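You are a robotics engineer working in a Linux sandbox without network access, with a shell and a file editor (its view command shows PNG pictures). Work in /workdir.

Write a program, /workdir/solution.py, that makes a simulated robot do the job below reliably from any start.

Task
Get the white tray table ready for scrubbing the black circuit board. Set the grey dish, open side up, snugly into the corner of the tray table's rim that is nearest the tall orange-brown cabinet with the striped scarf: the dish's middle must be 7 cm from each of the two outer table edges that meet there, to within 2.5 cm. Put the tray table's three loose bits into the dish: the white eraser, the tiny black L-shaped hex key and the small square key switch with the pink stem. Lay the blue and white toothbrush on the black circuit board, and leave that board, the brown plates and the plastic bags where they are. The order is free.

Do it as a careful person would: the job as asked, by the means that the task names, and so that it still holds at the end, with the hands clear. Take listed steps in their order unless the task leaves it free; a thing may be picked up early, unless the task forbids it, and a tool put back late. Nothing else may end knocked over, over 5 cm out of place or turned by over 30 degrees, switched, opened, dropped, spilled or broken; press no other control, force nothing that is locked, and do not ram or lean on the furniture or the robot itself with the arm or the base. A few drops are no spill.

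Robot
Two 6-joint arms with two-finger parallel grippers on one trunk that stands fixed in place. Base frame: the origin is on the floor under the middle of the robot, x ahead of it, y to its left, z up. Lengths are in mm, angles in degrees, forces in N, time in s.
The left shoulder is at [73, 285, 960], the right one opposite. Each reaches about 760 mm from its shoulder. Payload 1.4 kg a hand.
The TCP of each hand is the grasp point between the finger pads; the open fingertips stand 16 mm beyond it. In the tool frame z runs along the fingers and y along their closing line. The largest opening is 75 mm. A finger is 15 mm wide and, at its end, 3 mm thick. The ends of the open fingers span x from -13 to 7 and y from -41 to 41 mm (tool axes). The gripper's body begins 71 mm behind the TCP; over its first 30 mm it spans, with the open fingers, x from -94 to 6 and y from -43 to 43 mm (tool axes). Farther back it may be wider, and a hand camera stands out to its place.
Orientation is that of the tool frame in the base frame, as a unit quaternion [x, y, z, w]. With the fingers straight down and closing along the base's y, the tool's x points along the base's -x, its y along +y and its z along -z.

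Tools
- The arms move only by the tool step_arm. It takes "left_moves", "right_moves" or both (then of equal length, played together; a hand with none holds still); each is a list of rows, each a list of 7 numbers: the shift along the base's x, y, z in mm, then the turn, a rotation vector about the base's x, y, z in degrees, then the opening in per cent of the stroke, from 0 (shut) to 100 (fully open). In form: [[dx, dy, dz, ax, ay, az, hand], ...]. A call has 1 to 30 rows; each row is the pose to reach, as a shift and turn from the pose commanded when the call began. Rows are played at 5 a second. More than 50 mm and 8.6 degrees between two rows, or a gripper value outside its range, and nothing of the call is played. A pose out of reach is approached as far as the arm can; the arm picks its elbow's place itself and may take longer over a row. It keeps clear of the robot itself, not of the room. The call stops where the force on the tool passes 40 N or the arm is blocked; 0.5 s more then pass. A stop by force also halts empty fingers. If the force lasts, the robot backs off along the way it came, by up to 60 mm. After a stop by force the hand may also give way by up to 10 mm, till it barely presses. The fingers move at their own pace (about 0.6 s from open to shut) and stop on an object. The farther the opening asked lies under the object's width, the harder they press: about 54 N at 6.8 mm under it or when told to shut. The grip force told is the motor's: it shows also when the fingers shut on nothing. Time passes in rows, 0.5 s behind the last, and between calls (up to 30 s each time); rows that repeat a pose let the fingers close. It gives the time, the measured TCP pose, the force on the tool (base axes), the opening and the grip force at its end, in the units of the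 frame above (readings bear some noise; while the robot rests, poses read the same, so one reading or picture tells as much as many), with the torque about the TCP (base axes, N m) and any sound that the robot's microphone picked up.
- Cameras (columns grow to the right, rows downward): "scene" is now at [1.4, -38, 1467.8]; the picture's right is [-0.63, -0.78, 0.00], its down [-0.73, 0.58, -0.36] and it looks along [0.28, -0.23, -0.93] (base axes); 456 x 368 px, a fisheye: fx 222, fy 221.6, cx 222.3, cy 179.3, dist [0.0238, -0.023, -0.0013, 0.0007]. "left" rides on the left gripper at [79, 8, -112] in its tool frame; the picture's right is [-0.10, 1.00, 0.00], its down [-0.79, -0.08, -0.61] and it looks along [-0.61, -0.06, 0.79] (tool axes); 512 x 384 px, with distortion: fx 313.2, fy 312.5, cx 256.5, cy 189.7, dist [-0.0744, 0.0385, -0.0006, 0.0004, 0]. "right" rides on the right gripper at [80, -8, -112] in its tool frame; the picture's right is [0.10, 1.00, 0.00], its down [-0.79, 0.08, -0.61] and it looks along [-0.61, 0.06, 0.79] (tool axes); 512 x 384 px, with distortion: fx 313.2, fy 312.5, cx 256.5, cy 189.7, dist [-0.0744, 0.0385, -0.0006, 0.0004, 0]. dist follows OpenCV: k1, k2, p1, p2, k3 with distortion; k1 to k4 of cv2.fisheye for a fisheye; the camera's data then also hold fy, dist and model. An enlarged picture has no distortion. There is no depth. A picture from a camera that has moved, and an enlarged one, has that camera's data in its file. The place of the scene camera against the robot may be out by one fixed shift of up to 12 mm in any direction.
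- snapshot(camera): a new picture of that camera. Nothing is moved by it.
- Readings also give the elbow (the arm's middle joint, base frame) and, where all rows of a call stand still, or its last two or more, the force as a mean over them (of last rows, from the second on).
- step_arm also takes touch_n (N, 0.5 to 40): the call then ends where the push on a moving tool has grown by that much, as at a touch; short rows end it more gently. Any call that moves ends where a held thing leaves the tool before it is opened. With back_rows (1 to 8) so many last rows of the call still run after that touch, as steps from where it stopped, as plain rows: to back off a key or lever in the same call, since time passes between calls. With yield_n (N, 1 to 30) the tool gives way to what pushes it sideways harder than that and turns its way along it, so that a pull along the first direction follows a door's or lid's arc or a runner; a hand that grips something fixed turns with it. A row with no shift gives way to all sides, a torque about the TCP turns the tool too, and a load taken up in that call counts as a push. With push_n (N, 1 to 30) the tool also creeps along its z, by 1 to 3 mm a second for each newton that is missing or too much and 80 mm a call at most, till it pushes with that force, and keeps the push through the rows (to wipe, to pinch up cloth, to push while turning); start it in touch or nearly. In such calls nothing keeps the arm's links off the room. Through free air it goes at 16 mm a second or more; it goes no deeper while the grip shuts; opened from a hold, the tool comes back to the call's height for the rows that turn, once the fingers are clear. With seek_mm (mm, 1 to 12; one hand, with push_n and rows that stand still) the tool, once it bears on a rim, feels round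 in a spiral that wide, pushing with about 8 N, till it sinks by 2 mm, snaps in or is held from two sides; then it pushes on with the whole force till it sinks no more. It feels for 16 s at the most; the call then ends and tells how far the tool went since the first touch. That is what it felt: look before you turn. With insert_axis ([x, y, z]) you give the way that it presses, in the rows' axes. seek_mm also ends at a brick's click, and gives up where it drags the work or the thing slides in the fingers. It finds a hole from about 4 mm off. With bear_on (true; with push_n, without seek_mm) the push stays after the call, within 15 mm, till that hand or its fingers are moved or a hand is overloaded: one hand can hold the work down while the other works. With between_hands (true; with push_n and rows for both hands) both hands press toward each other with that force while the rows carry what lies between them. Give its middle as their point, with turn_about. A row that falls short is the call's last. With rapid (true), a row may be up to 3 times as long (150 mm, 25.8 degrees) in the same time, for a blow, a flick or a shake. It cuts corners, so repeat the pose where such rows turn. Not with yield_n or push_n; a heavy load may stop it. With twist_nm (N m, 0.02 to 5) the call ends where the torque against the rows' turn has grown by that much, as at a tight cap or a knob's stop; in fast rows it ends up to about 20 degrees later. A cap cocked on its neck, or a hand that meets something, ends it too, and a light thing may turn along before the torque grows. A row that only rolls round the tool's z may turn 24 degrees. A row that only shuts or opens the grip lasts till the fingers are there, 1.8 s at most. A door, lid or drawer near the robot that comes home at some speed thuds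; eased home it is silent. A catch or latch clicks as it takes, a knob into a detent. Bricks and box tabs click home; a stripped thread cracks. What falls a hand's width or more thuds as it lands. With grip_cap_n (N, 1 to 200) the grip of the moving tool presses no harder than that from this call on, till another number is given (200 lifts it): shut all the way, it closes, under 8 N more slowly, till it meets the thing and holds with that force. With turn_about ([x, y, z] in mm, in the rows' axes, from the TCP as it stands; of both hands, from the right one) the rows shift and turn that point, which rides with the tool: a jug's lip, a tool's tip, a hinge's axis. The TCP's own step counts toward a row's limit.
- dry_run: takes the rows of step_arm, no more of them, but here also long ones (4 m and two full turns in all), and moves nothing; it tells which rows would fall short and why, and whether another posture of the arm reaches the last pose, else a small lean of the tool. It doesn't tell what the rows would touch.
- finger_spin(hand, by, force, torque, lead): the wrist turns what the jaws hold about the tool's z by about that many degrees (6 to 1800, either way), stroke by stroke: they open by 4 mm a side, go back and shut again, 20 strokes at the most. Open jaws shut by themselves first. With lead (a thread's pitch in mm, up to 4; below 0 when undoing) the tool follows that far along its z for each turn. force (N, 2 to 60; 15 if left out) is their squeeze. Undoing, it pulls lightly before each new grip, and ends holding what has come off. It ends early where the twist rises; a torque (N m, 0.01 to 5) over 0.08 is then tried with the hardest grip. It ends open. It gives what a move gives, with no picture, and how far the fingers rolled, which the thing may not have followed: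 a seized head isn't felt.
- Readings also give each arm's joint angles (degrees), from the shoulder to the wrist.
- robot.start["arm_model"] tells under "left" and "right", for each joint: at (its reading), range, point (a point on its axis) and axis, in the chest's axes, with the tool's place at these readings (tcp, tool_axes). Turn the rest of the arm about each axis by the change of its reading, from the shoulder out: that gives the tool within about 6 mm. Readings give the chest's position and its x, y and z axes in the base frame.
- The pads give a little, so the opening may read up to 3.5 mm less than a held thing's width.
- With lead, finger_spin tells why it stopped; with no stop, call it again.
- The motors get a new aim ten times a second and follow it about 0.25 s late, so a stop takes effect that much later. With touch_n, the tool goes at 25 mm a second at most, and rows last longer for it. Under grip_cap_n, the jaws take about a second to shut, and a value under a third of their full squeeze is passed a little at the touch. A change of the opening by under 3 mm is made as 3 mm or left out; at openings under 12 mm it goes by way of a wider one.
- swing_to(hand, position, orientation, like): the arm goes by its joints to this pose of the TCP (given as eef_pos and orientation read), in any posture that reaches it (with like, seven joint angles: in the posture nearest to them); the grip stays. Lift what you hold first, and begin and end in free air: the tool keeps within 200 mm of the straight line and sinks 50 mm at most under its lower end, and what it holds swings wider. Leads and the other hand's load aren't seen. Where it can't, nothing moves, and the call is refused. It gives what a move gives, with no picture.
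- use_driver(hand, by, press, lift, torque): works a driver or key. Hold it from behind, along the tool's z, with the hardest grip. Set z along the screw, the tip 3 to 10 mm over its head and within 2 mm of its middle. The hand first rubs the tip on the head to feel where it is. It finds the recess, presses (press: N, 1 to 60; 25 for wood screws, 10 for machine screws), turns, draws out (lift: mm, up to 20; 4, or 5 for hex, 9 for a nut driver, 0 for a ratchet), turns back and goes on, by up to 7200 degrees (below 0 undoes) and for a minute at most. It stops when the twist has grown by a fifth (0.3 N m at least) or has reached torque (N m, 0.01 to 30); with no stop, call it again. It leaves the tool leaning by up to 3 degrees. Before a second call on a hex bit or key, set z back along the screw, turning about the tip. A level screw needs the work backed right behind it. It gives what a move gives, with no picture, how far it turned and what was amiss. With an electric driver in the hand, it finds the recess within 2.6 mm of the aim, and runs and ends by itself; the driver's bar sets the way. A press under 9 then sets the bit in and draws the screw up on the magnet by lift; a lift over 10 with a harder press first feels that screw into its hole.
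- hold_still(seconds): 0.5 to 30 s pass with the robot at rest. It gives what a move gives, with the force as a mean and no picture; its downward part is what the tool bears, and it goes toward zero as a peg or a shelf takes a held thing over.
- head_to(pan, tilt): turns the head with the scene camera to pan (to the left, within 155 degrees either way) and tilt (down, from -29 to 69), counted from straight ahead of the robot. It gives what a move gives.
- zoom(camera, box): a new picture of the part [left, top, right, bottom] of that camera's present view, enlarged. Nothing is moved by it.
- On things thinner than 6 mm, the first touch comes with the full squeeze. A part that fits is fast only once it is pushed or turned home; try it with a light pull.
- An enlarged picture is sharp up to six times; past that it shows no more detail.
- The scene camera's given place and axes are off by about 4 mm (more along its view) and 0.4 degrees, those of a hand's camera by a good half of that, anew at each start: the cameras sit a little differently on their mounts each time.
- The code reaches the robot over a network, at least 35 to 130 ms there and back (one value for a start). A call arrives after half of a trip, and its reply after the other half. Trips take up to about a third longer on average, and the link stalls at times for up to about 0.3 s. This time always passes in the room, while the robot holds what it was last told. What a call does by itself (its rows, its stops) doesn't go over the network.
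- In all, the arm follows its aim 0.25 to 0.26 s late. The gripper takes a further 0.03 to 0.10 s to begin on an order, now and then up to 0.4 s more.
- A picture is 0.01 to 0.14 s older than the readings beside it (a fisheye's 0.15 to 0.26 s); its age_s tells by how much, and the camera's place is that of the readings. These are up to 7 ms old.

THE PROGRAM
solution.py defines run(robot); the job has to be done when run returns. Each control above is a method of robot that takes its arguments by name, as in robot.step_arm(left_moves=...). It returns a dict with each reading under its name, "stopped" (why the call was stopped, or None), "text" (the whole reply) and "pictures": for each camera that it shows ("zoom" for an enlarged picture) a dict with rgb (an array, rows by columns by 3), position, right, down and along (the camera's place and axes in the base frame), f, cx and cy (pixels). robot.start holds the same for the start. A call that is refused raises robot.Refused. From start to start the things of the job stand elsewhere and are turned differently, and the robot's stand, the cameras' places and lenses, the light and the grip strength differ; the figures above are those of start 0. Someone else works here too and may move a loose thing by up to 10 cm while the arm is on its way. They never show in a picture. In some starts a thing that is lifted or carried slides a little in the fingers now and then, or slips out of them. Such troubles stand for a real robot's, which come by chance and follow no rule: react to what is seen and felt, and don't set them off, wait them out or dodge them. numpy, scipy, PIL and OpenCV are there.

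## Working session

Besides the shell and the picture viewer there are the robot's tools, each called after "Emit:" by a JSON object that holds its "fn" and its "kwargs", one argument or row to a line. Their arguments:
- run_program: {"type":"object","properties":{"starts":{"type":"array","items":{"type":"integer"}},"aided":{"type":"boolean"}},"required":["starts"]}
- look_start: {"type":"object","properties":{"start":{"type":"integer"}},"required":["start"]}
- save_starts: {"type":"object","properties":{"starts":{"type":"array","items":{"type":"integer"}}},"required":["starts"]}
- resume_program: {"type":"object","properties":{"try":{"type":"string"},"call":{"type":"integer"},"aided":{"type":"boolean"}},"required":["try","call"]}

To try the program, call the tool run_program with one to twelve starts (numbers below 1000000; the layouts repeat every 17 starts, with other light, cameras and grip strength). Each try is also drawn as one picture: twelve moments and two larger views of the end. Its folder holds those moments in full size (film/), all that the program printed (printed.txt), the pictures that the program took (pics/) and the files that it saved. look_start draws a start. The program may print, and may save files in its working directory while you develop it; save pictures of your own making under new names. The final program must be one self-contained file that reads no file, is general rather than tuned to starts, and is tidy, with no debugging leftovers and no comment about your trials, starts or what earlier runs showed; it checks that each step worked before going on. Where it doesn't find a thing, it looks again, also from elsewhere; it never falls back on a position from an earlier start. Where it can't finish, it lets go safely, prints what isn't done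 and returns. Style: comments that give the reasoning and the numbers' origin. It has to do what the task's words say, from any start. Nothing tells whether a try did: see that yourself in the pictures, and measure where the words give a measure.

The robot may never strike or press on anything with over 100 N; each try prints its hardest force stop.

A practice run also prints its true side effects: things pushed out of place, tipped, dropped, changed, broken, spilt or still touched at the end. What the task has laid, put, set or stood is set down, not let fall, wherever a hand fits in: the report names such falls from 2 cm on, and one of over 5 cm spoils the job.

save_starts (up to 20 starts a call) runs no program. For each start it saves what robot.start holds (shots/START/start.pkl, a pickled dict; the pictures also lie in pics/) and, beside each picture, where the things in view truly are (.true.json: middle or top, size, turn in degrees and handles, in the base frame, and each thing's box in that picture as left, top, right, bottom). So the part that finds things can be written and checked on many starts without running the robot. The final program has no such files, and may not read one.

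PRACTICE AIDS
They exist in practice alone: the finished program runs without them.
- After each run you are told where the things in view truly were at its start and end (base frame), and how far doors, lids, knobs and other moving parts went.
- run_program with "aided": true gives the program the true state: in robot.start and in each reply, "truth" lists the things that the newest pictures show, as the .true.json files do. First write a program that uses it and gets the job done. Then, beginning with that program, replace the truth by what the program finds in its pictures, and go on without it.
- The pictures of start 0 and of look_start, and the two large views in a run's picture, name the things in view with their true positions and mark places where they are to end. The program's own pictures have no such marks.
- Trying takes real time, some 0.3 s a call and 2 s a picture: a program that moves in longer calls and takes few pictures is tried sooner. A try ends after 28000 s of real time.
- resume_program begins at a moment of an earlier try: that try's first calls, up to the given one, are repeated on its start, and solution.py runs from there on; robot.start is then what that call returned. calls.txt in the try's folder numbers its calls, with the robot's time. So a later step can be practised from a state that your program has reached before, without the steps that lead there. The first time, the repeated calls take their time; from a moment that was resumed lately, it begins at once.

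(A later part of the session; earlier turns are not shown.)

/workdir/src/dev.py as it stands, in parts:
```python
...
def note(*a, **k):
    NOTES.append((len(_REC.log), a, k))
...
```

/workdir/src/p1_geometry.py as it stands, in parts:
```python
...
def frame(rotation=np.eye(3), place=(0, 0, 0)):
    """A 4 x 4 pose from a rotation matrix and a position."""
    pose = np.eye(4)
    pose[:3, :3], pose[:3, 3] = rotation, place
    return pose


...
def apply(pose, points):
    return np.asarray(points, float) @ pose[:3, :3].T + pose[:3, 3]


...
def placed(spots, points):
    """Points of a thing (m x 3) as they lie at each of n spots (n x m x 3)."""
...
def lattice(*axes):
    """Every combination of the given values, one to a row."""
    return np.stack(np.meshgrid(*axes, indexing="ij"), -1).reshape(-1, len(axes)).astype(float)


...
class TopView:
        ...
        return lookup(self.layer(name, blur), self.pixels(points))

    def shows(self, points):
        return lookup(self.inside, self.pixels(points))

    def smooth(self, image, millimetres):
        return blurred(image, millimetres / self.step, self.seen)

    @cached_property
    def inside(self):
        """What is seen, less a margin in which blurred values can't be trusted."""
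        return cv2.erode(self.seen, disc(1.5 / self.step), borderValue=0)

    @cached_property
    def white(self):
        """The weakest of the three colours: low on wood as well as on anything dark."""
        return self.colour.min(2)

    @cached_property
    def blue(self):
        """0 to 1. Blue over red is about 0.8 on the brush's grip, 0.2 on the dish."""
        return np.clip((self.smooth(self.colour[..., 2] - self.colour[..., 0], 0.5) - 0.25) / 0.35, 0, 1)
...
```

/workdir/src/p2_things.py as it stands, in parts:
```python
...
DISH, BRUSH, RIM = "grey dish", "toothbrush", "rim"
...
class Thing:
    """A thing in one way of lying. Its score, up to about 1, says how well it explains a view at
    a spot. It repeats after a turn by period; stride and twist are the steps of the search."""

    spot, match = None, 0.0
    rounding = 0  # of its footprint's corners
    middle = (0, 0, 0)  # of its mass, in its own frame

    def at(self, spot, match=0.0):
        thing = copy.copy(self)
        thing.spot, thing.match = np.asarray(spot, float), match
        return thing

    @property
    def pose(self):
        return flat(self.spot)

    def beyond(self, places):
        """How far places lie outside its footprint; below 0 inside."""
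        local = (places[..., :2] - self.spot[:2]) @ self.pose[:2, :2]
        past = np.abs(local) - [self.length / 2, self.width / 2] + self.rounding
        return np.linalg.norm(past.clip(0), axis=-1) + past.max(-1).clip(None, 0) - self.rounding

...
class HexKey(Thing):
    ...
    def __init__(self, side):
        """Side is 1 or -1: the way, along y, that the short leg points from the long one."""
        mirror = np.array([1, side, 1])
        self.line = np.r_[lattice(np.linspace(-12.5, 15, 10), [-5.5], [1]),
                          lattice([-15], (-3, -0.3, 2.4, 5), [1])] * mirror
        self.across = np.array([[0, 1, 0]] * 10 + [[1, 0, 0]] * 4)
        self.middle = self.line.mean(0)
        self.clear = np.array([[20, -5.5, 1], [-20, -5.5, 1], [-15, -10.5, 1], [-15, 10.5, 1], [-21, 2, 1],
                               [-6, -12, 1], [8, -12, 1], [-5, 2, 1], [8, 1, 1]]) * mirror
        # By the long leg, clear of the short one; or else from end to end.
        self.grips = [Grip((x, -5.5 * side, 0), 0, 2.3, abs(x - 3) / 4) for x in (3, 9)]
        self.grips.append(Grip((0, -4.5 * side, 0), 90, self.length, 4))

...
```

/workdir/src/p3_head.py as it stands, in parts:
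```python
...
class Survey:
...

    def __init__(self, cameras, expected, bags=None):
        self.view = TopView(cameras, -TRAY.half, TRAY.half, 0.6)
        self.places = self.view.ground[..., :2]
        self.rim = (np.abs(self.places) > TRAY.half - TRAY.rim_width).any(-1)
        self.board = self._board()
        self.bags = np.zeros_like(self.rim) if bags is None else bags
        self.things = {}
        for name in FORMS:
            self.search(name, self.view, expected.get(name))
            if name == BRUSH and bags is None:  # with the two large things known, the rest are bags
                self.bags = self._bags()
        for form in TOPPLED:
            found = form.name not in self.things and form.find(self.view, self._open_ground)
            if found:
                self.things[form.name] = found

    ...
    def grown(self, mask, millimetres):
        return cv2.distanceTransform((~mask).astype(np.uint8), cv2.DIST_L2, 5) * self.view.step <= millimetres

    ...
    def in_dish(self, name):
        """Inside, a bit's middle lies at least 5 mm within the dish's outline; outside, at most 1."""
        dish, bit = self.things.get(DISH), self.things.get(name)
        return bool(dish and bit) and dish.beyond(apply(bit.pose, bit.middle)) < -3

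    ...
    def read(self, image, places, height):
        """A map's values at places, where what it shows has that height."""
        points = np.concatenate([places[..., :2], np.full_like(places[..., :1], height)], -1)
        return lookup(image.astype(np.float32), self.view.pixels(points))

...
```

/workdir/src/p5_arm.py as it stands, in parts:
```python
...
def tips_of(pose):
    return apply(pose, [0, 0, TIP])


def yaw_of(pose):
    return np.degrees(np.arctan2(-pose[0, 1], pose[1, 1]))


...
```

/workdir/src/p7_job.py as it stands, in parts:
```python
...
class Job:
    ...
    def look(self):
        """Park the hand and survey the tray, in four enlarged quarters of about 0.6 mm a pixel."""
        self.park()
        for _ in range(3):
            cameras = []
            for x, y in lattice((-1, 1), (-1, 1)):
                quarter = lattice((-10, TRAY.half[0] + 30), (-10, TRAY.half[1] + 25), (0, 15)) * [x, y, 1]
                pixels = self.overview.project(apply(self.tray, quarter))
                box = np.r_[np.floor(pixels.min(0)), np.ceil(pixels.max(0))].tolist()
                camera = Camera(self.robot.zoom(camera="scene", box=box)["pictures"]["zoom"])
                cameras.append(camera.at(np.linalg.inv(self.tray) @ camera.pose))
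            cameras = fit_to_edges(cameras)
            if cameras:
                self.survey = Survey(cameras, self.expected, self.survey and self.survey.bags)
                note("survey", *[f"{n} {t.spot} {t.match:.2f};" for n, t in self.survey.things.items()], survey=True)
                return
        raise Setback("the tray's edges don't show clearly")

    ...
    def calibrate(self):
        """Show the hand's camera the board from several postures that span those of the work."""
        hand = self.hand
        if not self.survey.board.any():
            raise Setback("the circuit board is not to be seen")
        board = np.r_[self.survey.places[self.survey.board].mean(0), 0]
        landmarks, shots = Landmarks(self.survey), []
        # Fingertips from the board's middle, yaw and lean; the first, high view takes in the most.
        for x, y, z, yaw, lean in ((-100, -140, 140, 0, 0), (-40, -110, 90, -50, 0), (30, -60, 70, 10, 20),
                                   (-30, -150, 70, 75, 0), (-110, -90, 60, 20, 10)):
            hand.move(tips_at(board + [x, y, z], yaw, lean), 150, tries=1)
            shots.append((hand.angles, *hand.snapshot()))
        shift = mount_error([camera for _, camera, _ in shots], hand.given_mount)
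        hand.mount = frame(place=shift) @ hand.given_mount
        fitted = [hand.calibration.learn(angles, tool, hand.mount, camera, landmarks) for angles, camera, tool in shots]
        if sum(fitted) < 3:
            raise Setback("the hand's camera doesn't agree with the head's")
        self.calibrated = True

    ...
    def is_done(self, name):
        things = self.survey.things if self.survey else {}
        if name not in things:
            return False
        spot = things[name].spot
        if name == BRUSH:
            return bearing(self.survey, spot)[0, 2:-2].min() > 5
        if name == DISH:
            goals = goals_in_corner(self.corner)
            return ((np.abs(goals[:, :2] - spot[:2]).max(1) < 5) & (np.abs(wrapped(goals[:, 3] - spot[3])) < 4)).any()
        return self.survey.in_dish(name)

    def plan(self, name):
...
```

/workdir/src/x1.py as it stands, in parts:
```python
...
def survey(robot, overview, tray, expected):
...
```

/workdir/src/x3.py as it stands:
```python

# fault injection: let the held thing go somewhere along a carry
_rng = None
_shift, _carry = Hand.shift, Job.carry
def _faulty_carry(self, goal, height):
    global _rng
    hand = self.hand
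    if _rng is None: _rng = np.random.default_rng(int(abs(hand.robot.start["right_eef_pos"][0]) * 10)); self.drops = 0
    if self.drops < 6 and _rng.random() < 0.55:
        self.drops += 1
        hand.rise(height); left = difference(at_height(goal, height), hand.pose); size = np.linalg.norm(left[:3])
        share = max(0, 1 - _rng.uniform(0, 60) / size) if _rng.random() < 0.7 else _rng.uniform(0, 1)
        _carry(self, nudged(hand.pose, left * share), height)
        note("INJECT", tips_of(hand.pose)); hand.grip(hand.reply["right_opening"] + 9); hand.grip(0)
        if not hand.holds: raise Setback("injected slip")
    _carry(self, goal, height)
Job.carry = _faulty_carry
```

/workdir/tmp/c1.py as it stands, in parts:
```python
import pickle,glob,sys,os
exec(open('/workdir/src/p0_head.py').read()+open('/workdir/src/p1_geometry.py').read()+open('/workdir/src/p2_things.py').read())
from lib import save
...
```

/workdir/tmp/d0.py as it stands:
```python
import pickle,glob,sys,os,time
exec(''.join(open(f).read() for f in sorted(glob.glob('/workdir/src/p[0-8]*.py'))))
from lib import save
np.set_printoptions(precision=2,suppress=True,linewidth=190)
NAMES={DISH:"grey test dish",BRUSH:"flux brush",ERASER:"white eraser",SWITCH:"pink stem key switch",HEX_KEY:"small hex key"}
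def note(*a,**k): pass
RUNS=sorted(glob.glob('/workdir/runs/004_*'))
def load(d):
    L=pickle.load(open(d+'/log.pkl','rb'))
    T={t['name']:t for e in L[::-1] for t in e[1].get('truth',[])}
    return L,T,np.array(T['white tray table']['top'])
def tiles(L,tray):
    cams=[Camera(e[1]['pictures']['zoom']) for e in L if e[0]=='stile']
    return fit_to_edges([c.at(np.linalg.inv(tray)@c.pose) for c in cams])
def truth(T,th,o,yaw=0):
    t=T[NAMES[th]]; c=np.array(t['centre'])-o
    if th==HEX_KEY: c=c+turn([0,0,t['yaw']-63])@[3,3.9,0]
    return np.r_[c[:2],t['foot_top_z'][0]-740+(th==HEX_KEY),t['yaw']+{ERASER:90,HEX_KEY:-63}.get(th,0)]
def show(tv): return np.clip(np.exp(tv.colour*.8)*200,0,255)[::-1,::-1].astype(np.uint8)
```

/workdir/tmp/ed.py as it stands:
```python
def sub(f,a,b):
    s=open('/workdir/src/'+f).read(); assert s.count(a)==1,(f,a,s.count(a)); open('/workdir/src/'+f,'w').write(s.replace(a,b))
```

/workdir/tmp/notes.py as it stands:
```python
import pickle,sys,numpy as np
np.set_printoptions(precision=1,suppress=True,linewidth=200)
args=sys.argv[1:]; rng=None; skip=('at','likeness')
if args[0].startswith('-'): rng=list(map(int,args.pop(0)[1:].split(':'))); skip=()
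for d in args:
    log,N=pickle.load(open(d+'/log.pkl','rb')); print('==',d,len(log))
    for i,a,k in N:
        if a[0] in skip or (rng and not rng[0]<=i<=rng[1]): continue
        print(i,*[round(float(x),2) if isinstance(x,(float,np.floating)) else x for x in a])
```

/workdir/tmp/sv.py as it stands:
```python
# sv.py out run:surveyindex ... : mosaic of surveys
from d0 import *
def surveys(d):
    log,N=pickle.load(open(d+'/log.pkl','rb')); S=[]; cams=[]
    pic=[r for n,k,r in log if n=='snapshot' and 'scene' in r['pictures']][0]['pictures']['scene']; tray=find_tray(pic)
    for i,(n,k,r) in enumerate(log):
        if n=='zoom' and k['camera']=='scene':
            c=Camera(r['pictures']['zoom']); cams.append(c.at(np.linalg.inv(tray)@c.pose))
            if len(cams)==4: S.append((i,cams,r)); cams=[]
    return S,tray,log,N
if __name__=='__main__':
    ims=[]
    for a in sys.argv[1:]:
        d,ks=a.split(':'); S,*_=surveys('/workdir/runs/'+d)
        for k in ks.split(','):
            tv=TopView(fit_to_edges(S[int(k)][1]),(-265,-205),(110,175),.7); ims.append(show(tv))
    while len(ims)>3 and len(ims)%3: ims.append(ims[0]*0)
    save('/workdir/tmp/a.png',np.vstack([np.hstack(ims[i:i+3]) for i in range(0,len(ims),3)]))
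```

View /workdir/tmp/a.png

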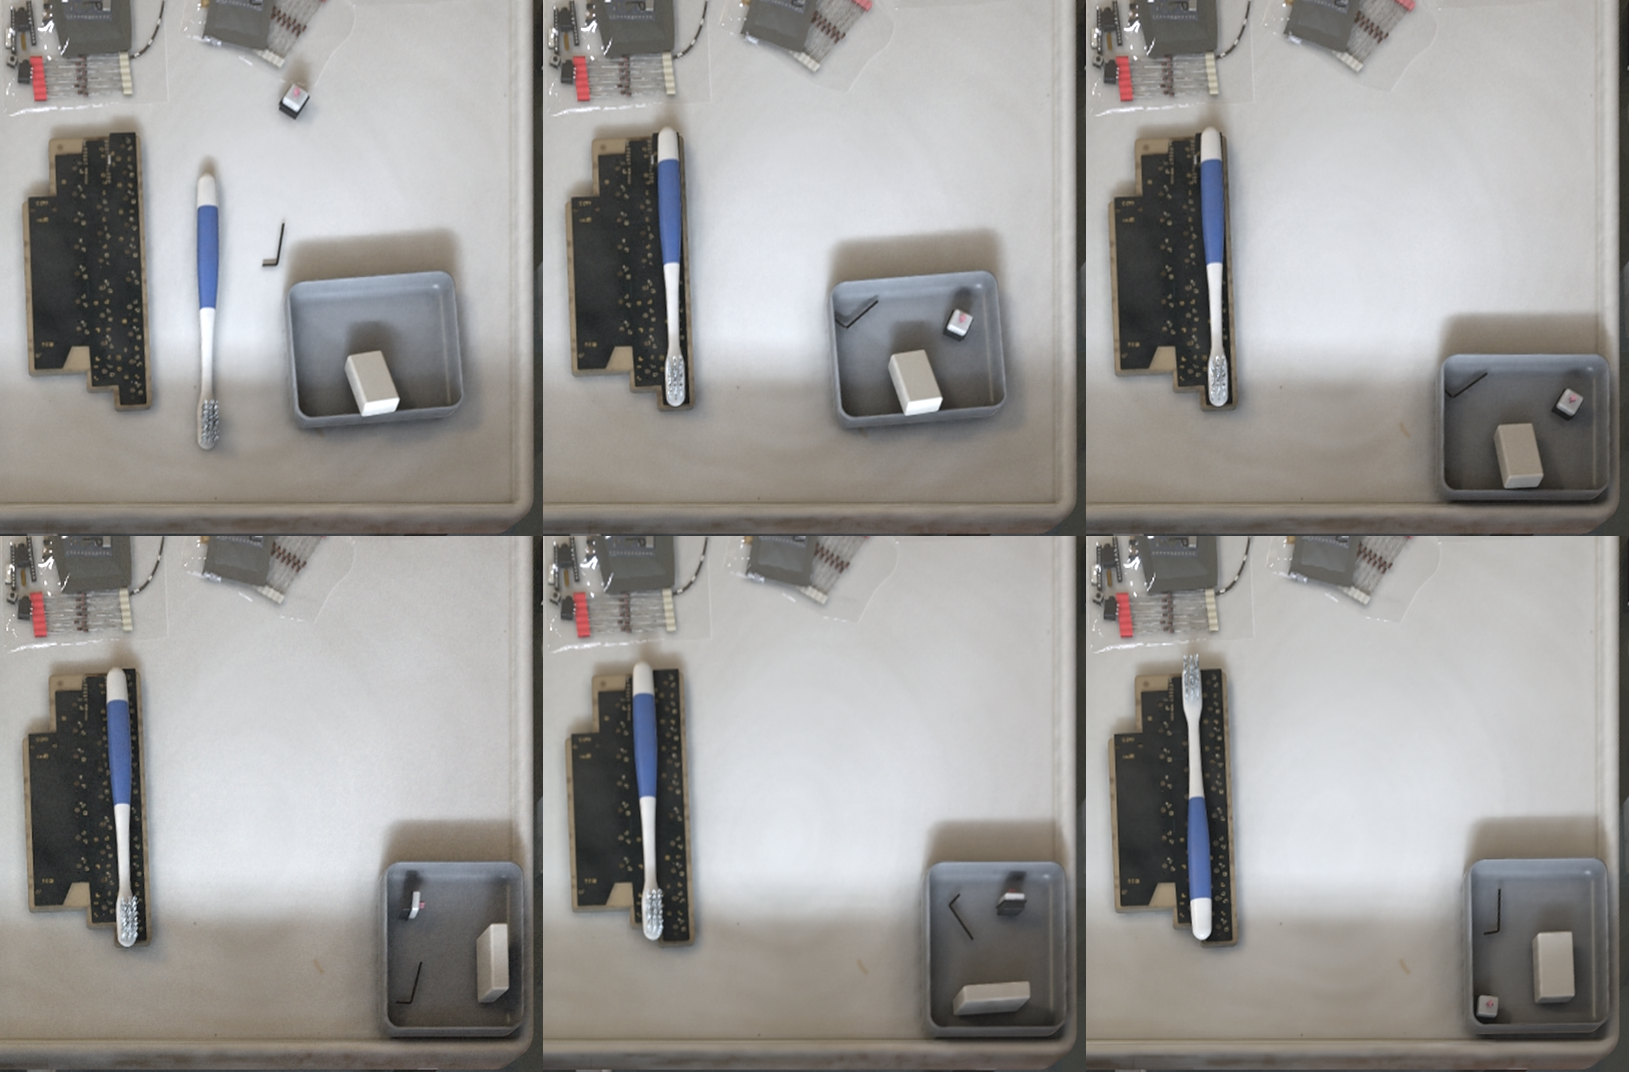

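```bash
cd /workdir/tmp; cat > e2.py <<'E'
from ed import sub
import re
sub('p2_things.py','''    middle = (0, 0, 0)  # of its mass, in its own frame
''','')
sub('p2_things.py','''    def beyond(self, places):''','''    @cached_property
    def body(self):
        """Points that mark its extent on the ground, in its own frame."""
        return lattice((-1, 1), (-1, 1), [0]) * [self.length / 2, self.width / 2, 0]

    def beyond(self, places):''')
sub('p2_things.py','''        self.line = np.r_[lattice(np.linspace(-12.5, 15, 10), [-5.5], [1]),''','''        self.body = np.r_[lattice(np.linspace(-12.5, 15, 10), [-5.5], [1]),''')
sub('p2_things.py','''        self.middle = self.line.mean(0)
''','')
s=open('../src/p2_things.py').read().replace('self.line','self.body'); open('../src/p2_things.py','w').write(s)
sub('p3_head.py','''dish.beyond(apply(bit.pose, bit.middle)) < -3''','''dish.beyond(apply(bit.pose, bit.body.mean(0))) < -3''')
sub('p7_job.py','''        return self.survey.in_dish(name)
''','''        # A bit must not lean on the dish's side, either.
        return self.survey.in_dish(name) and things[DISH].beyond(placed(spot, things[name].body)).max() < -1
''')
sub('p3_head.py','''    def __init__(self, cameras, expected, bags=None):''','''    def __init__(self, cameras, expected, earlier):''')
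sub('p3_head.py','''        self.bags = np.zeros_like(self.rim) if bags is None else bags
''','''        # The brush comes to hide a part of the board, so its earlier outline is kept while it fits.
        if earlier and (self.board & ~self.grown(earlier.board, 3)).sum() < 0.03 * self.board.sum():
            self.board = earlier.board
        self.bags = earlier.bags if earlier else np.zeros_like(self.rim)
''')
sub('p3_head.py','''if name == BRUSH and bags is None:''','''if name == BRUSH and not earlier:''')
sub('p7_job.py','''self.survey and self.survey.bags)''','''self.survey)''')
for f in ('p4_calibration.py','p5_arm.py','p7_job.py'):
    s=open('../src/'+f).read(); s=re.sub(r'\n *note\(.*','',s); open('../src/'+f,'w').write(s)
E
python e2.py; cd ..; cat >> src/dev.py <<'E'
def _wrap(cls, name, after=None, before=None):
    f = getattr(cls, name)
    def g(s, *a, **k):
        if before: before(s, *a)
        try: r = f(s, *a, **k)
        except Setback as e:
            note("setback", name, str(e)); raise
        if after: after(s, r, *a)
        return r
    setattr(cls, name, g)
_wrap(Job, "look", lambda s, r: note("survey", *[f"{type(t).__name__} {t.spot} {t.match:.2f};" for n, t in s.survey.things.items()]))
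_wrap(Job, "see_again", lambda s, r, t: note("again", t.name, r.spot - t.spot, r.match, r is t))
_wrap(Job, "transfer", None, lambda s, t, p: note("plan", t.name, tips_of(t.pose @ p.hold), yaw_of(t.pose @ p.hold), np.degrees(np.arccos(min(1, -p.hold[2, 2]))), p.opening, p.goal))
_wrap(Hand, "_play", lambda s, r, c, *a: note("at", tips_of(s.pose), c[:3], np.array(s.reply["right_ft_force"]), s.reply["right_opening"]))
_wrap(Hand, "grip", lambda s, r, o: o == 0 and note("shut", r))
_wrap(Hand, "touch_down", lambda s, r, g: note("down", r))
_wrap(Survey, "search", lambda s, r, n, v, e: v is not s.view and note("search", n, n in s.things and (s.things[n].spot, round(s.things[n].match, 2))))
_wrap(Landmarks, "locate", lambda s, r, *a: note("likeness", r and r[0]))
E
./build.sh dev.py x3.py; python -c "import solution"; grep -c "note(" src/p*.py
```

```text
src/p0_head.py:0
src/p1_geometry.py:0
src/p2_things.py:0
src/p3_head.py:0
src/p4_calibration.py:0
src/p5_arm.py:0
src/p6_plan.py:0
src/p7_job.py:0
```

Emit:
{"fn": "run_program", "kwargs": {
  "starts": [51,53,55,57,59,62],
  "aided": true
}}

```text
start 51: the program ran to its end; ended at 431 s after 261 calls; force stops 0; side effects: none; picture: runs/012_start51/film.png
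truly, at the start (base frame, mm): grey test dish middle [521.0, -278.0, 749.0], turned 7.0 degrees; white tray table top [550.0, -150.0, 740.0], turned -180.0 degrees; white eraser middle [360.0, -161.0, 746.0], turned 71.0 degrees; test dish top [521.0, -278.0, 744.0], turned 7.0 degrees; small hex key middle [446.0, -179.0, 742.0], turned 40.0 degrees; pink stem key switch middle [540.0, -160.0, 747.0], turned -22.0 degrees; flux brush middle [440.0, -120.0, 748.0], turned -180.0 degrees; black circuit board middle [468.0, -36.0, 747.0], turned 180.0 degrees; brown stepped plate middle [466.0, -36.0, 744.0], turned 180.0 degrees; brown stepped plate middle [466.0, -36.0, 741.0], turned 180.0 degrees; flat pin box middle [368.0, -406.0, 703.0], turned 160.0 degrees; kitchen scale middle [330.0, 230.0, 749.0], turned 180.0 degrees; striped scarf middle [121.0, -456.0, 776.0]; small white carton middle [472.0, -406.0, 711.0], turned -178.0 degrees; audio jack middle [607.0, 7.0, 743.0], turned 173.0 degrees; narrow red and cream diode strip middle [605.0, -34.0, 742.0], turned 93.0 degrees
truly, at the end (base frame, mm): grey test dish middle [366.0, -286.0, 749.0], turned 0.0 degrees; white tray table top [550.0, -150.0, 740.0], turned -180.0 degrees; white eraser middle [337.0, -278.0, 750.0], turned 62.0 degrees; test dish top [366.0, -286.0, 744.0], turned 0.0 degrees; small hex key middle [373.0, -302.0, 746.0], turned -66.0 degrees; pink stem key switch middle [378.0, -271.0, 752.0], turned -29.0 degrees; flux brush middle [472.0, -47.0, 756.0], turned -178.0 degrees; black circuit board middle [468.0, -36.0, 747.0], turned 180.0 degrees; kitchen scale middle [330.0, 230.0, 749.0], turned 180.0 degrees; sponge middle [275.0, 450.0, 756.0]; striped scarf middle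 [121.0, -456.0, 776.0]; flat pin box middle [368.0, -406.0, 703.0], turned 160.0 degrees; black probe middle [526.0, 243.0, 745.0], turned -90.0 degrees; small white carton middle [472.0, -406.0, 711.0], turned -178.0 degrees; red probe middle [571.0, 243.0, 745.0], turned -91.0 degrees; black shawl middle [165.0, -488.0, 671.0]
truly, parts that move: kitchen scale tare button slides from 0 (shut) to 2 (open) mm: -0 at the start, -0 to -0 on the way, -0 at the end
Setback with the eraser: injected slip.
Setback with the key switch: injected slip.
Setback with the key switch: injected slip.
Setback with the key switch: injected slip.
Setback with the hex key: injected slip.
Not seen in its place: key switch.

start 53: the program ran to its end; ended at 287 s after 177 calls; force stops 0; side effects: none; picture: runs/012_start53/film.png
truly, at the start (base frame, mm): grey test dish middle [573.0, -243.0, 749.0], turned -95.0 degrees; white tray table top [600.0, -150.0, 740.0], turned -180.0 degrees; white eraser middle [387.0, -167.0, 746.0], turned -99.0 degrees; test dish top [573.0, -243.0, 744.0], turned -95.0 degrees; small hex key middle [489.0, -178.0, 742.0], turned -148.0 degrees; pink stem key switch middle [437.0, -173.0, 747.0], turned 158.0 degrees; flux brush middle [490.0, -120.0, 748.0], turned -180.0 degrees; black circuit board middle [518.0, -36.0, 747.0], turned 180.0 degrees; striped scarf middle [171.0, -456.0, 776.0]; kitchen scale middle [380.0, 230.0, 749.0], turned 180.0 degrees; flat pin box middle [418.0, -406.0, 703.0], turned 160.0 degrees; brown stepped plate middle [516.0, -36.0, 744.0], turned 180.0 degrees; brown stepped plate middle [516.0, -36.0, 741.0], turned 180.0 degrees; kitchen scale tare button middle [325.0,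 316.0, 759.0], slid to -0.0 (shut 0.0, open 2.0); black shawl middle [215.0, -488.0, 671.0]; small white carton middle [522.0, -406.0, 711.0], turned -178.0 degrees
truly, at the end (base frame, mm): grey test dish middle [406.0, -276.0, 749.0], turned -90.0 degrees; white tray table top [600.0, -150.0, 740.0], turned -180.0 degrees; white eraser middle [398.0, -294.0, 750.0], turned -90.0 degrees; test dish top [406.0, -276.0, 744.0], turned -90.0 degrees; small hex key middle [421.0, -241.0, 746.0], turned -120.0 degrees; pink stem key switch middle [384.0, -251.0, 751.0], turned 166.0 degrees; flux brush middle [515.0, -54.0, 756.0], turned -178.0 degrees; black circuit board middle [518.0, -36.0, 747.0], turned 180.0 degrees; kitchen scale tare button middle [325.0, 316.0, 759.0], slid to -0.0 (shut 0.0, open 2.0); kitchen scale middle [380.0, 230.0, 749.0], turned 180.0 degrees; sponge middle [325.0, 450.0, 756.0]; striped scarf middle [171.0, -456.0, 776.0]; flat pin box middle [418.0, -406.0, 703.0], turned 160.0 degrees; black probe middle [576.0, 243.0, 745.0], turned -90.0 degrees; black shawl middle [215.0, -488.0, 671.0]; small white carton middle [522.0, -406.0, 711.0], turned -178.0 degrees
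truly, parts that move: kitchen scale tare button slides from 0 (shut) to 2 (open) mm: -0 at the start, -0 to -0 on the way, -0 at the end
Setback with the eraser: injected slip.
All is in its place.

start 55: the program ran to its end; ended at 568 s after 313 calls; force stops 0; side effects: none; picture: runs/012_start55/film.png
truly, at the start (base frame, mm): grey test dish middle [515.0, -301.0, 749.0], turned -3.0 degrees; white tray table top [600.0, -200.0, 740.0], turned 180.0 degrees; white eraser middle [452.0, -220.0, 746.0], turned 82.0 degrees; test dish top [515.0, -301.0, 744.0], turned -3.0 degrees; pink stem key switch middle [621.0, -298.0, 747.0], turned -136.0 degrees; flux brush middle [490.0, -170.0, 748.0], turned 180.0 degrees; black circuit board middle [518.0, -87.0, 747.0], turned 180.0 degrees; kitchen scale middle [380.0, 180.0, 749.0], turned 180.0 degrees; brown stepped plate middle [516.0, -86.0, 744.0], turned 180.0 degrees; brown stepped plate middle [516.0, -86.0, 741.0], turned 180.0 degrees; striped scarf middle [171.0, -506.0, 776.0]; flat pin box middle [418.0, -456.0, 703.0], turned 160.0 degrees; black probe middle [576.0, 193.0, 745.0], turned -90.0 degrees; audio jack middle [657.0, -43.0, 743.0], turned 173.0 degrees; narrow red and cream diode strip middle [655.0, -84.0, 742.0], turned 93.0 degrees; small white carton middle [522.0, -456.0, 711.0], turned -178.0 degrees
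truly, at the end (base frame, mm): grey test dish middle [416.0, -336.0, 749.0], turned 0.0 degrees; white tray table top [600.0, -200.0, 740.0], turned 180.0 degrees; white eraser middle [401.0, -347.0, 750.0], turned 89.0 degrees; test dish top [416.0, -336.0, 744.0], turned 0.0 degrees; small hex key middle [396.0, -301.0, 746.0], turned 80.0 degrees; pink stem key switch middle [452.0, -313.0, 751.0], turned -134.0 degrees; flux brush middle [514.0, -101.0, 756.0], turned -178.0 degrees; black circuit board middle [520.0, -86.0, 747.0], turned -180.0 degrees; kitchen scale middle [380.0, 180.0, 749.0], turned 180.0 degrees; sponge middle [325.0, 400.0, 756.0]; striped scarf middle [171.0, -506.0, 776.0]; flat pin box middle [418.0, -456.0, 703.0], turned 160.0 degrees; black probe middle [576.0, 193.0, 745.0], turned -90.0 degrees; small white carton middle [522.0, -456.0, 711.0], turned -178.0 degrees; black shawl middle [215.0, -538.0, 671.0]; short masking tape middle [456.0, 553.0, 745.0]
Setback with the hex key: injected slip.
Setback with the grey dish: the fingers shut to 6 mm.
Not seen in its place: hex key.

start 57: the program ran to its end; ended at 371 s after 196 calls; force stops 0; side effects: none; picture: runs/012_start57/film.png
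truly, at the start (base frame, mm): grey test dish middle [510.0, -270.0, 749.0], turned 180.0 degrees; white tray table top [550.0, -150.0, 740.0], turned 180.0 degrees; white eraser middle [380.0, -175.0, 746.0], turned 102.0 degrees; test dish top [510.0, -270.0, 744.0], turned 180.0 degrees; small hex key middle [450.0, -197.0, 742.0], turned -106.0 degrees; pink stem key switch middle [487.0, -158.0, 747.0], turned 131.0 degrees; flux brush middle [459.0, -110.0, 748.0], turned 180.0 degrees; black circuit board middle [468.0, -37.0, 747.0], turned 180.0 degrees; brown stepped plate middle [466.0, -36.0, 744.0], turned 180.0 degrees; brown stepped plate middle [466.0, -36.0, 741.0], turned 180.0 degrees; flat pin box middle [368.0, -406.0, 703.0], turned 160.0 degrees; kitchen scale middle [330.0, 230.0, 749.0], turned 180.0 degrees; striped scarf middle [121.0, -456.0, 776.0]; small white carton middle [472.0, -406.0, 711.0], turned -178.0 degrees; kitchen scale tare button middle [275.0, 316.0, 759.0], slid to -0.0 (shut 0.0, open 2.0); coiled black cable middle [540.0, -416.0, 701.0]
truly, at the end (base frame, mm): grey test dish middle [517.0, -280.0, 749.0], turned -180.0 degrees; white tray table top [550.0, -150.0, 740.0], turned 180.0 degrees; white eraser middle [498.0, -299.0, 750.0], turned 93.0 degrees; test dish top [517.0, -280.0, 744.0], turned -180.0 degrees; small hex key middle [480.0, -226.0, 742.0], turned -103.0 degrees; pink stem key switch middle [534.0, -264.0, 751.0], turned 136.0 degrees; flux brush middle [472.0, -47.0, 756.0], turned -178.0 degrees; black circuit board middle [468.0, -37.0, 747.0], turned 180.0 degrees; kitchen scale middle [330.0, 230.0, 749.0], turned 180.0 degrees; sponge middle [275.0, 450.0, 756.0]; striped scarf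 middle [121.0, -456.0, 776.0]; flat pin box middle [368.0, -406.0, 703.0], turned 160.0 degrees; black probe middle [526.0, 243.0, 745.0], turned -90.0 degrees; small white carton middle [472.0, -406.0, 711.0], turned -178.0 degrees; red probe middle [571.0, 243.0, 745.0], turned -91.0 degrees; black shawl middle [165.0, -488.0, 671.0]
truly, parts that move: kitchen scale tare button slides from 0 (shut) to 2 (open) mm: -0 at the start, -0 to -0 on the way, -0 at the end
Setback with the eraser: injected slip.
Setback with the eraser: it is not seen where it was.
Setback with the key switch: injected slip.
Setback with the hex key: injected slip.
Not seen in its place: hex key, grey dish.

start 59: the program ran to its end; ended at 629 s after 328 calls; force stops 0; side effects: none; picture: runs/012_start59/film.png
truly, at the start (base frame, mm): grey test dish middle [510.0, -270.0, 749.0], turned -180.0 degrees; white tray table top [550.0, -150.0, 740.0], turned -180.0 degrees; white eraser middle [368.0, -184.0, 746.0], turned 11.0 degrees; test dish top [510.0, -270.0, 744.0], turned -180.0 degrees; small hex key middle [560.0, -179.0, 742.0], turned 43.0 degrees; pink stem key switch middle [491.0, -149.0, 747.0], turned -92.0 degrees; flux brush middle [404.0, -114.0, 748.0], turned -4.0 degrees; black circuit board middle [468.0, -36.0, 747.0], turned 180.0 degrees; brown stepped plate middle [466.0, -36.0, 744.0], turned 180.0 degrees; brown stepped plate middle [466.0, -36.0, 741.0], turned 180.0 degrees; kitchen scale middle [330.0, 230.0, 749.0], turned 180.0 degrees; flat pin box middle [368.0, -406.0, 703.0], turned 160.0 degrees; striped scarf middle [121.0, -456.0, 776.0]; small white carton middle [472.0, -406.0, 711.0], turned -178.0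 degrees; narrow red and cream diode strip middle [605.0, -34.0, 742.0], turned 93.0 degrees; audio jack middle [607.0, 7.0, 743.0], turned 173.0 degrees
truly, at the end (base frame, mm): grey test dish middle [366.0, -285.0, 749.0], turned -180.0 degrees; white tray table top [550.0, -150.0, 740.0], turned -180.0 degrees; white eraser middle [325.0, -267.0, 756.0], turned -37.0 degrees; test dish top [366.0, -285.0, 744.0], turned -180.0 degrees; small hex key middle [383.0, -261.0, 746.0], turned 62.0 degrees; pink stem key switch middle [395.0, -293.0, 751.0], turned -102.0 degrees; flux brush middle [465.0, -54.0, 756.0], turned 1.0 degrees; black circuit board middle [467.0, -38.0, 747.0], turned 179.0 degrees; kitchen scale middle [330.0, 230.0, 749.0], turned 180.0 degrees; sponge middle [275.0, 450.0, 756.0]; striped scarf middle [121.0, -456.0, 776.0]; flat pin box middle [368.0, -406.0, 703.0], turned 160.0 degrees; black probe middle [526.0, 243.0, 745.0], turned -90.0 degrees; small white carton middle [472.0, -406.0, 711.0], turned -178.0 degrees; red probe middle [571.0, 243.0, 745.0], turned -91.0 degrees; black shawl middle [165.0, -488.0, 671.0]
truly, parts that move: kitchen scale tare button slides from 0 (shut) to 2 (open) mm: -0 at the start, -0 to -0 on the way, -0 at the end
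Setback with the eraser: injected slip.
Setback with the key switch: injected slip.
Setback with the toothbrush: injected slip.
Setback with the toothbrush: injected slip.
Setback with the toothbrush: injected slip.
All is in its place.

start 62: the program ran to its end; ended at 614 s after 361 calls; force stops 0; side effects: none; picture: runs/012_start62/film.png
truly, at the start (base frame, mm): grey test dish middle [534.0, -273.0, 749.0], turned -176.0 degrees; white tray table top [550.0, -150.0, 740.0], turned -180.0 degrees; white eraser middle [364.0, -178.0, 746.0], turned 129.0 degrees; test dish top [534.0, -273.0, 744.0], turned -176.0 degrees; small hex key middle [428.0, -168.0, 742.0], turned 71.0 degrees; pink stem key switch middle [514.0, -168.0, 747.0], turned 35.0 degrees; flux brush middle [500.0, -117.0, 748.0], turned 0.0 degrees; black circuit board middle [468.0, -36.0, 747.0], turned 180.0 degrees; brown stepped plate middle [466.0, -36.0, 744.0], turned 180.0 degrees; kitchen scale middle [330.0, 230.0, 749.0], turned 180.0 degrees; brown stepped plate middle [466.0, -36.0, 741.0], turned 180.0 degrees; striped scarf middle [121.0, -456.0, 776.0]; flat pin box middle [368.0, -406.0, 703.0], turned 160.0 degrees; small white carton middle [472.0, -406.0, 711.0], turned -178.0 degrees; audio jack middle [607.0, 7.0, 743.0], turned 173.0 degrees; narrow red and cream diode strip middle [605.0, -34.0, 742.0], turned 93.0 degrees
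truly, at the end (base frame, mm): grey test dish middle [366.0, -286.0, 749.0], turned -179.0 degrees; white tray table top [550.0, -150.0, 740.0], turned -180.0 degrees; white eraser middle [349.0, -289.0, 750.0], turned 122.0 degrees; test dish top [366.0, -286.0, 744.0], turned -179.0 degrees; small hex key middle [359.0, -265.0, 746.0], turned -62.0 degrees; pink stem key switch middle [392.0, -268.0, 751.0], turned 31.0 degrees; flux brush middle [474.0, -64.0, 756.0], turned 0.0 degrees; black circuit board middle [467.0, -37.0, 747.0], turned 180.0 degrees; kitchen scale middle [330.0, 230.0, 749.0], turned 180.0 degrees; sponge middle [275.0, 450.0, 756.0]; striped scarf middle [121.0, -456.0, 776.0]; flat pin box middle [368.0, -406.0, 703.0], turned 160.0 degrees; black probe middle [526.0, 243.0, 745.0], turned -90.0 degrees; small white carton middle [472.0, -406.0, 711.0], turned -178.0 degrees; red probe middle [571.0, 243.0, 745.0], turned -91.0 degrees; black shawl middle [165.0, -488.0, 671.0]
truly, parts that move: kitchen scale tare button slides from 0 (shut) to 2 (open) mm: -0 at the start, -0 to -0 on the way, -0 at the end
Setback with the hex key: injected slip.
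Setback with the toothbrush: injected slip.
Setback with the toothbrush: injected slip.
Setback with the grey dish: it is not seen where it was.
Not seen in its place: hex key.
```

```bash
cd /workdir/tmp; python notes.py ../runs/012_start57 ../runs/012_start55 ../runs/012_start62 | grep -v "search.*False" | cut -c1-230 | grep -v "down\|again" ; python sv.py 012_start57:-1 012_start55:4,-1 012_start62:4,-1 012_start51:-1
```

```text
== ../runs/012_start57 197
8 survey Dish [ -40.  -119.9    0.     0.5] 0.77; Brush [-91.6  40.2   0.  180.4] 0.88; Eraser [-171.1  -23.8    0.    12.7] 0.76; Switch [-62.8  -7.7   0.   41.2] 0.98; HexKey [-100.5  -50.9    0.   192.5] 0.93;
23 survey Dish [ -40.  -119.9    0.     0.4] 0.76; Brush [-144.7   45.6    0.   180.7] 0.92; Eraser [-172.3  -24.2    0.    13.4] 0.77; Switch [-62.8  -7.7   0.   41.2] 0.98; HexKey [-100.5  -50.9    0.   192.5] 0.92;
23 plan eraser [-172.3  -24.2    0. ] 13.44 0.0 44 [ -55.  -130.     4.    15.4]
32 shut 20.5
35 INJECT [-92.7 -95.8  30.7]
37 shut 0.0
38 shut 0.0
41 setback transfer injected slip
47 survey Dish [ -38.7 -127.4    0.     2.3] 0.67; Brush [-144.7   45.6    0.   180.7] 0.92; Switch [-62.8  -7.7   0.   40.4] 0.98; HexKey [-100.5  -50.9    0.   192.5] 0.93;
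49 search eraser (array([ -79.7, -102.9,    4. ,    2.3]), 0.67)
49 plan eraser [ -79.7 -102.9    4. ] -87.72 0.0 65 [ -23.1 -141.8    4.     2.3]
52 setback transfer it is not seen where it was
57 survey Dish [ -38.7 -127.1    0.     1.9] 0.67; Brush [-144.7   45.6    0.   180.7] 0.92; Switch [-62.8  -7.7   0.   41.2] 0.98; HexKey [-100.5  -50.9    0.   192.5] 0.92;
59 search eraser (array([ -79.7, -103. ,    4. ,    2.3]), 0.65)
59 plan eraser [ -79.7 -103.     4. ] -87.72 0.0 65 [ -53.2 -142.6    4.     1.9]
70 shut 40.6
88 survey Dish [ -32.7 -129.3    0.     0.5] 0.75; Brush [-144.7   45.6    0.   180.7] 0.92; Eraser [ -52.7 -148.6    4.     3. ] 0.72; Switch [-62.8  -7.7   0.   40.4] 0.98; HexKey [-100.5  -50.9    0.   192.5] 0.92;
88 plan key switch [-62.8  -7.7   0.7] -49.65 8.0 35 [ -62.9 -109.6    4.    45.5]
99 shut 14.5
101 INJECT [-62.7 -55.6  30.3]
103 shut 0.0
104 shut 0.0
107 setback transfer injected slip
113 survey Dish [ -32.7 -129.6    0.     1. ] 0.75; Brush [-144.7   45.6    0.   180.7] 0.92; Eraser [ -52.7 -148.6    4.     3. ] 0.72; Switch [-60.9 -52.2   0.   43.2] 0.98; HexKey [-100.5  -50.9    0.   192.5] 0.92;
113 plan key switch [-60.9 -52.2   0.7] 43.2 8.0 31 [ -18.  -114.4    4.    46. ]
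124 shut 14.5
144 survey Dish [ -32.5 -129.3    0.     0.4] 0.75; Brush [-144.7   45.6    0.   180.7] 0.92; Eraser [ -52.5 -148.6    4.     3. ] 0.71; Switch [ -15.4 -114.2    4.    43.2] 0.94; HexKey [-100.5  -50.9    0.   192.5] 0.92;
144 plan hex key [-104.6  -46.2    0. ] 12.5 0.0 22.3 [ -57.6 -109.5    4.   180.4]
152 shut 2.6
154 INJECT [-75.7 -81.5  30.2]
156 shut 0.0
157 shut 0.0
160 setback transfer injected slip
166 survey Dish [ -32.7 -129.6    0.     1. ] 0.75; Brush [-144.7   45.6    0.   180.7] 0.92; Eraser [ -52.5 -148.6    4.     3. ] 0.72; Switch [ -15.4 -114.2    4.    43.2] 0.94; HexKey [-70.6 -80.6   0.  194.4] 0.88;
166 plan toothbrush [-129.7   44.8    1.4] 0.72 16.0 31 [-80.  102.6   8.  182.5]
178 shut 12.5
197 survey Dish [ -32.8 -129.6    0.     1. ] 0.75; Brush [-79.4 104.5   8.  181.1] 0.78; Eraser [ -52.5 -148.6    4.     3. ] 0.72; Switch [ -15.4 -114.4    4.    43.2] 0.94; HexKey [-70.6 -80.6   0.  194.4] 0.88;
== ../runs/012_start55 314
8 survey Dish [ -84.7 -100.6    0.    -2.3] 0.77; Brush [-109.8   29.8    0.   180. ] 0.88; Eraser [-147.   -20.1    0.   172.4] 0.75; Switch [ 21.8 -97.8   0.   43.2] 0.98; HexKey [ -7.6  -6.6   0.  355.6] 0.97;
23 survey Dish [ -84.7 -100.3    0.    -2.8] 0.77; Brush [-109.8   30.     0.   180. ] 0.88; Eraser [-147.   -20.1    0.   172.4] 0.74; Switch [ 21.8 -97.8   0.   44.1] 0.98; HexKey [ -7.6  -6.7   0.  355.6] 0.97;
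23 plan eraser [-152.8  -18.3    0.7] -7.56 8.0 42 [-100.4 -114.6    4.   177.2]
34 shut 20.7
56 survey Dish [ -84.7 -100.     0.    -2.8] 0.75; Brush [-109.8   30.     0.   180. ] 0.88; Eraser [ -99.2 -111.6    4.    -3.7] 0.71; Switch [ 21.8 -97.8   0.   44.1] 0.98; HexKey [ -7.6  -6.6   0.  355.6] 0.97;
56 plan key switch [ 21.8 -97.8   2.6] 44.1 32.0 35 [-53.8 -81.5   4.   42.2]
68 shut 14.4
87 survey Dish [ -88.5 -100.6    0.    -1.9] 0.75; Brush [-109.8   29.8    0.   180. ] 0.88; Eraser [-102.1 -111.6    4.    -2.3] 0.71; Switch [-50.  -81.7   4.   40.4] 0.98; HexKey [ -7.6  -6.6   0.  355.6] 0.98;
87 plan hex key [ -5.  -12.3   2. ] -4.4 24.0 22.3 [-112.7  -74.8    4.    -1.9]
96 shut 2.4
100 INJECT [-100.1  -75.6   30.6]
102 shut 0.0
103 shut 0.0
106 setback transfer injected slip
112 survey Dish [ -88.5 -100.6    0.    -1.9] 0.72; Brush [-109.8   29.8    0.   180. ] 0.88; Eraser [-102.1 -111.8    4.    -2.3] 0.71; Switch [-50.  -81.7   4.   42.1] 0.98;
142 plan toothbrush [-94.8  29.8   1.4] -0.0 16.0 33 [-81.9 101.7   8.  182.3]
152 shut 12.6
170 survey Dish [ -88.5 -100.6    0.    -1.9] 0.72; Brush [-85.9  99.8   8.  182.6] 0.84; Eraser [-102.1 -111.6    4.    -2.3] 0.71; Switch [-50.  -81.7   4.   42.1] 0.98;
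200 plan grey dish [-87.  -54.4   4.7] -1.87 8.0 22.5 [-185.5 -135.5    0.     0. ]
211 shut 5.7
214 setback transfer the fingers shut to 6 mm
220 survey Dish [-87.9 -98.2   0.   -4.2] 0.71; Brush [-85.9  99.8   8.  182.6] 0.84; Eraser [-102.1 -109.7    4.    -5.3] 0.71; Switch [-50.  -81.8   4.   40.4] 0.97;
250 plan grey dish [-108.5  -50.3    4. ] -4.2 0.0 22.5 [-185.5 -135.5    0.     0. ]
261 shut 1.8
266 INJECT [-169.9  -72.4    9.9]
268 shut 1.8
283 survey Dish [-184.  -136.4    0.     0. ] 0.79; Brush [-85.9  99.8   8.  182.6] 0.84; Eraser [-199.6 -146.5    4.    -1.4] 0.71; Switch [-147.8 -113.2    4.    52.5] 0.96;
== ../runs/012_start62 362
8 survey Dish [ -16.1 -123.1    0.     4.7] 0.81; Brush [-49.7  33.3   0.    0. ] 0.83; Eraser [-187.4  -27.9    0.    39. ] 0.78; Switch [-35.7 -17.6   0.   36.4] 0.98; HexKey [-120.1  -13.1    0.     8.7] 0.94;
23 survey Dish [ -16.1 -123.1    0.     5.1] 0.81; Brush [-49.7  33.3   0.    0. ] 0.83; Eraser [-187.6  -28.1    0.    39.7] 0.76; Switch [-35.7 -17.6   0.   36.4] 0.98; HexKey [-120.1  -13.1    0.     8.7] 0.94;
23 plan eraser [-187.6  -28.1    0. ] 39.72 0.0 44 [ -30.6 -129.4    4.    35.1]
33 shut 20.7
55 survey Dish [ -16.1 -123.1    0.     5.1] 0.79; Brush [-49.7  33.3   0.    0. ] 0.84; Eraser [ -34.  -128.9    4.    35.3] 0.71; Switch [-35.7 -17.6   0.   35.4] 0.98; HexKey [-120.1  -13.1    0.     8.7] 0.94;
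55 plan key switch [-35.7 -17.6   1.4] 35.4 16.0 35 [  12.4 -105.5    4.    35.1]
66 shut 14.5
86 survey Dish [ -15.8 -123.1    0.     5.1] 0.79; Brush [-49.7  33.3   0.    0. ] 0.83; Eraser [ -33.8 -128.9    4.    34.6] 0.71; Switch [  10.7 -105.6    4.    35.7] 0.95; HexKey [-120.   -13.1    0.     8.7] 0.93;
86 plan hex key [-116.2  -18.1    1.4] 8.7 16.0 22.3 [  10.8 -140.8    4.    20.1]
92 shut 2.3
96 INJECT [ -18.4 -113.6   30.7]
98 shut 0.0
99 shut 0.0
102 setback transfer injected slip
108 survey Dish [ -16.1 -123.1    0.     4.7] 0.78; Brush [-49.7  33.3   0.    0. ] 0.83; Eraser [ -33.8 -128.7    4.    36. ] 0.71; Switch [  10.7 -105.6    4.    35.5] 0.94;
140 plan toothbrush [-64.7  33.3   0.7] -0.0 8.0 33 [-79.9 102.7   8.    2.3]
153 shut 12.0
156 INJECT [-88.   85.7  31.8]
158 shut 0.0
159 shut 0.0
162 setback transfer injected slip
168 survey Dish [ -15.8 -123.1    0.     5.1] 0.79; Brush [-72.2  85.6   8.    1.5] 0.81; Eraser [ -33.8 -128.7    4.    36. ] 0.73; Switch [  10.8 -105.7    4.    34.8] 0.94;
200 plan toothbrush [-107.2   84.6    8. ] 1.5 0.0 35 [-83.9 102.5   8.    2.3]
211 shut 13.8
214 INJECT [-107.    87.4   35. ]
216 shut 0.0
217 shut 0.0
220 setback transfer injected slip
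226 survey Dish [ -15.8 -122.8    0.     5.1] 0.80; Brush [-72.4  87.6   8.    1.1] 0.74; Eraser [ -33.8 -128.7    4.    36. ] 0.73; Switch [  10.7 -105.6    4.    35.5] 0.94;
258 plan grey dish [-19.9 -76.8   4.7] 5.1 8.0 22.5 [-185.5 -135.5    0.     0. ]
261 setback transfer it is not seen where it was
266 survey Dish [ -15.8 -122.8    0.     4.7] 0.79; Brush [-72.3  87.6   8.    1.1] 0.71; Eraser [ -34.  -128.9    4.    35.3] 0.72; Switch [  10.7 -105.6    4.    35.5] 0.95;
298 plan grey dish [-43.5 -78.7   4. ] 4.65 0.0 22.5 [-185.5 -135.5    0.     0. ]
308 shut 1.8
313 INJECT [-203.3  -83.8   11.7]
315 shut 1.8
329 survey Dish [-184.  -135.8    0.     0.4] 0.80; Brush [-72.3  87.6   8.    1.1] 0.73; Eraser [-202.3 -138.8    4.    32.3] 0.73; Switch [-158.5 -118.3    4.    25.3] 0.88;
```

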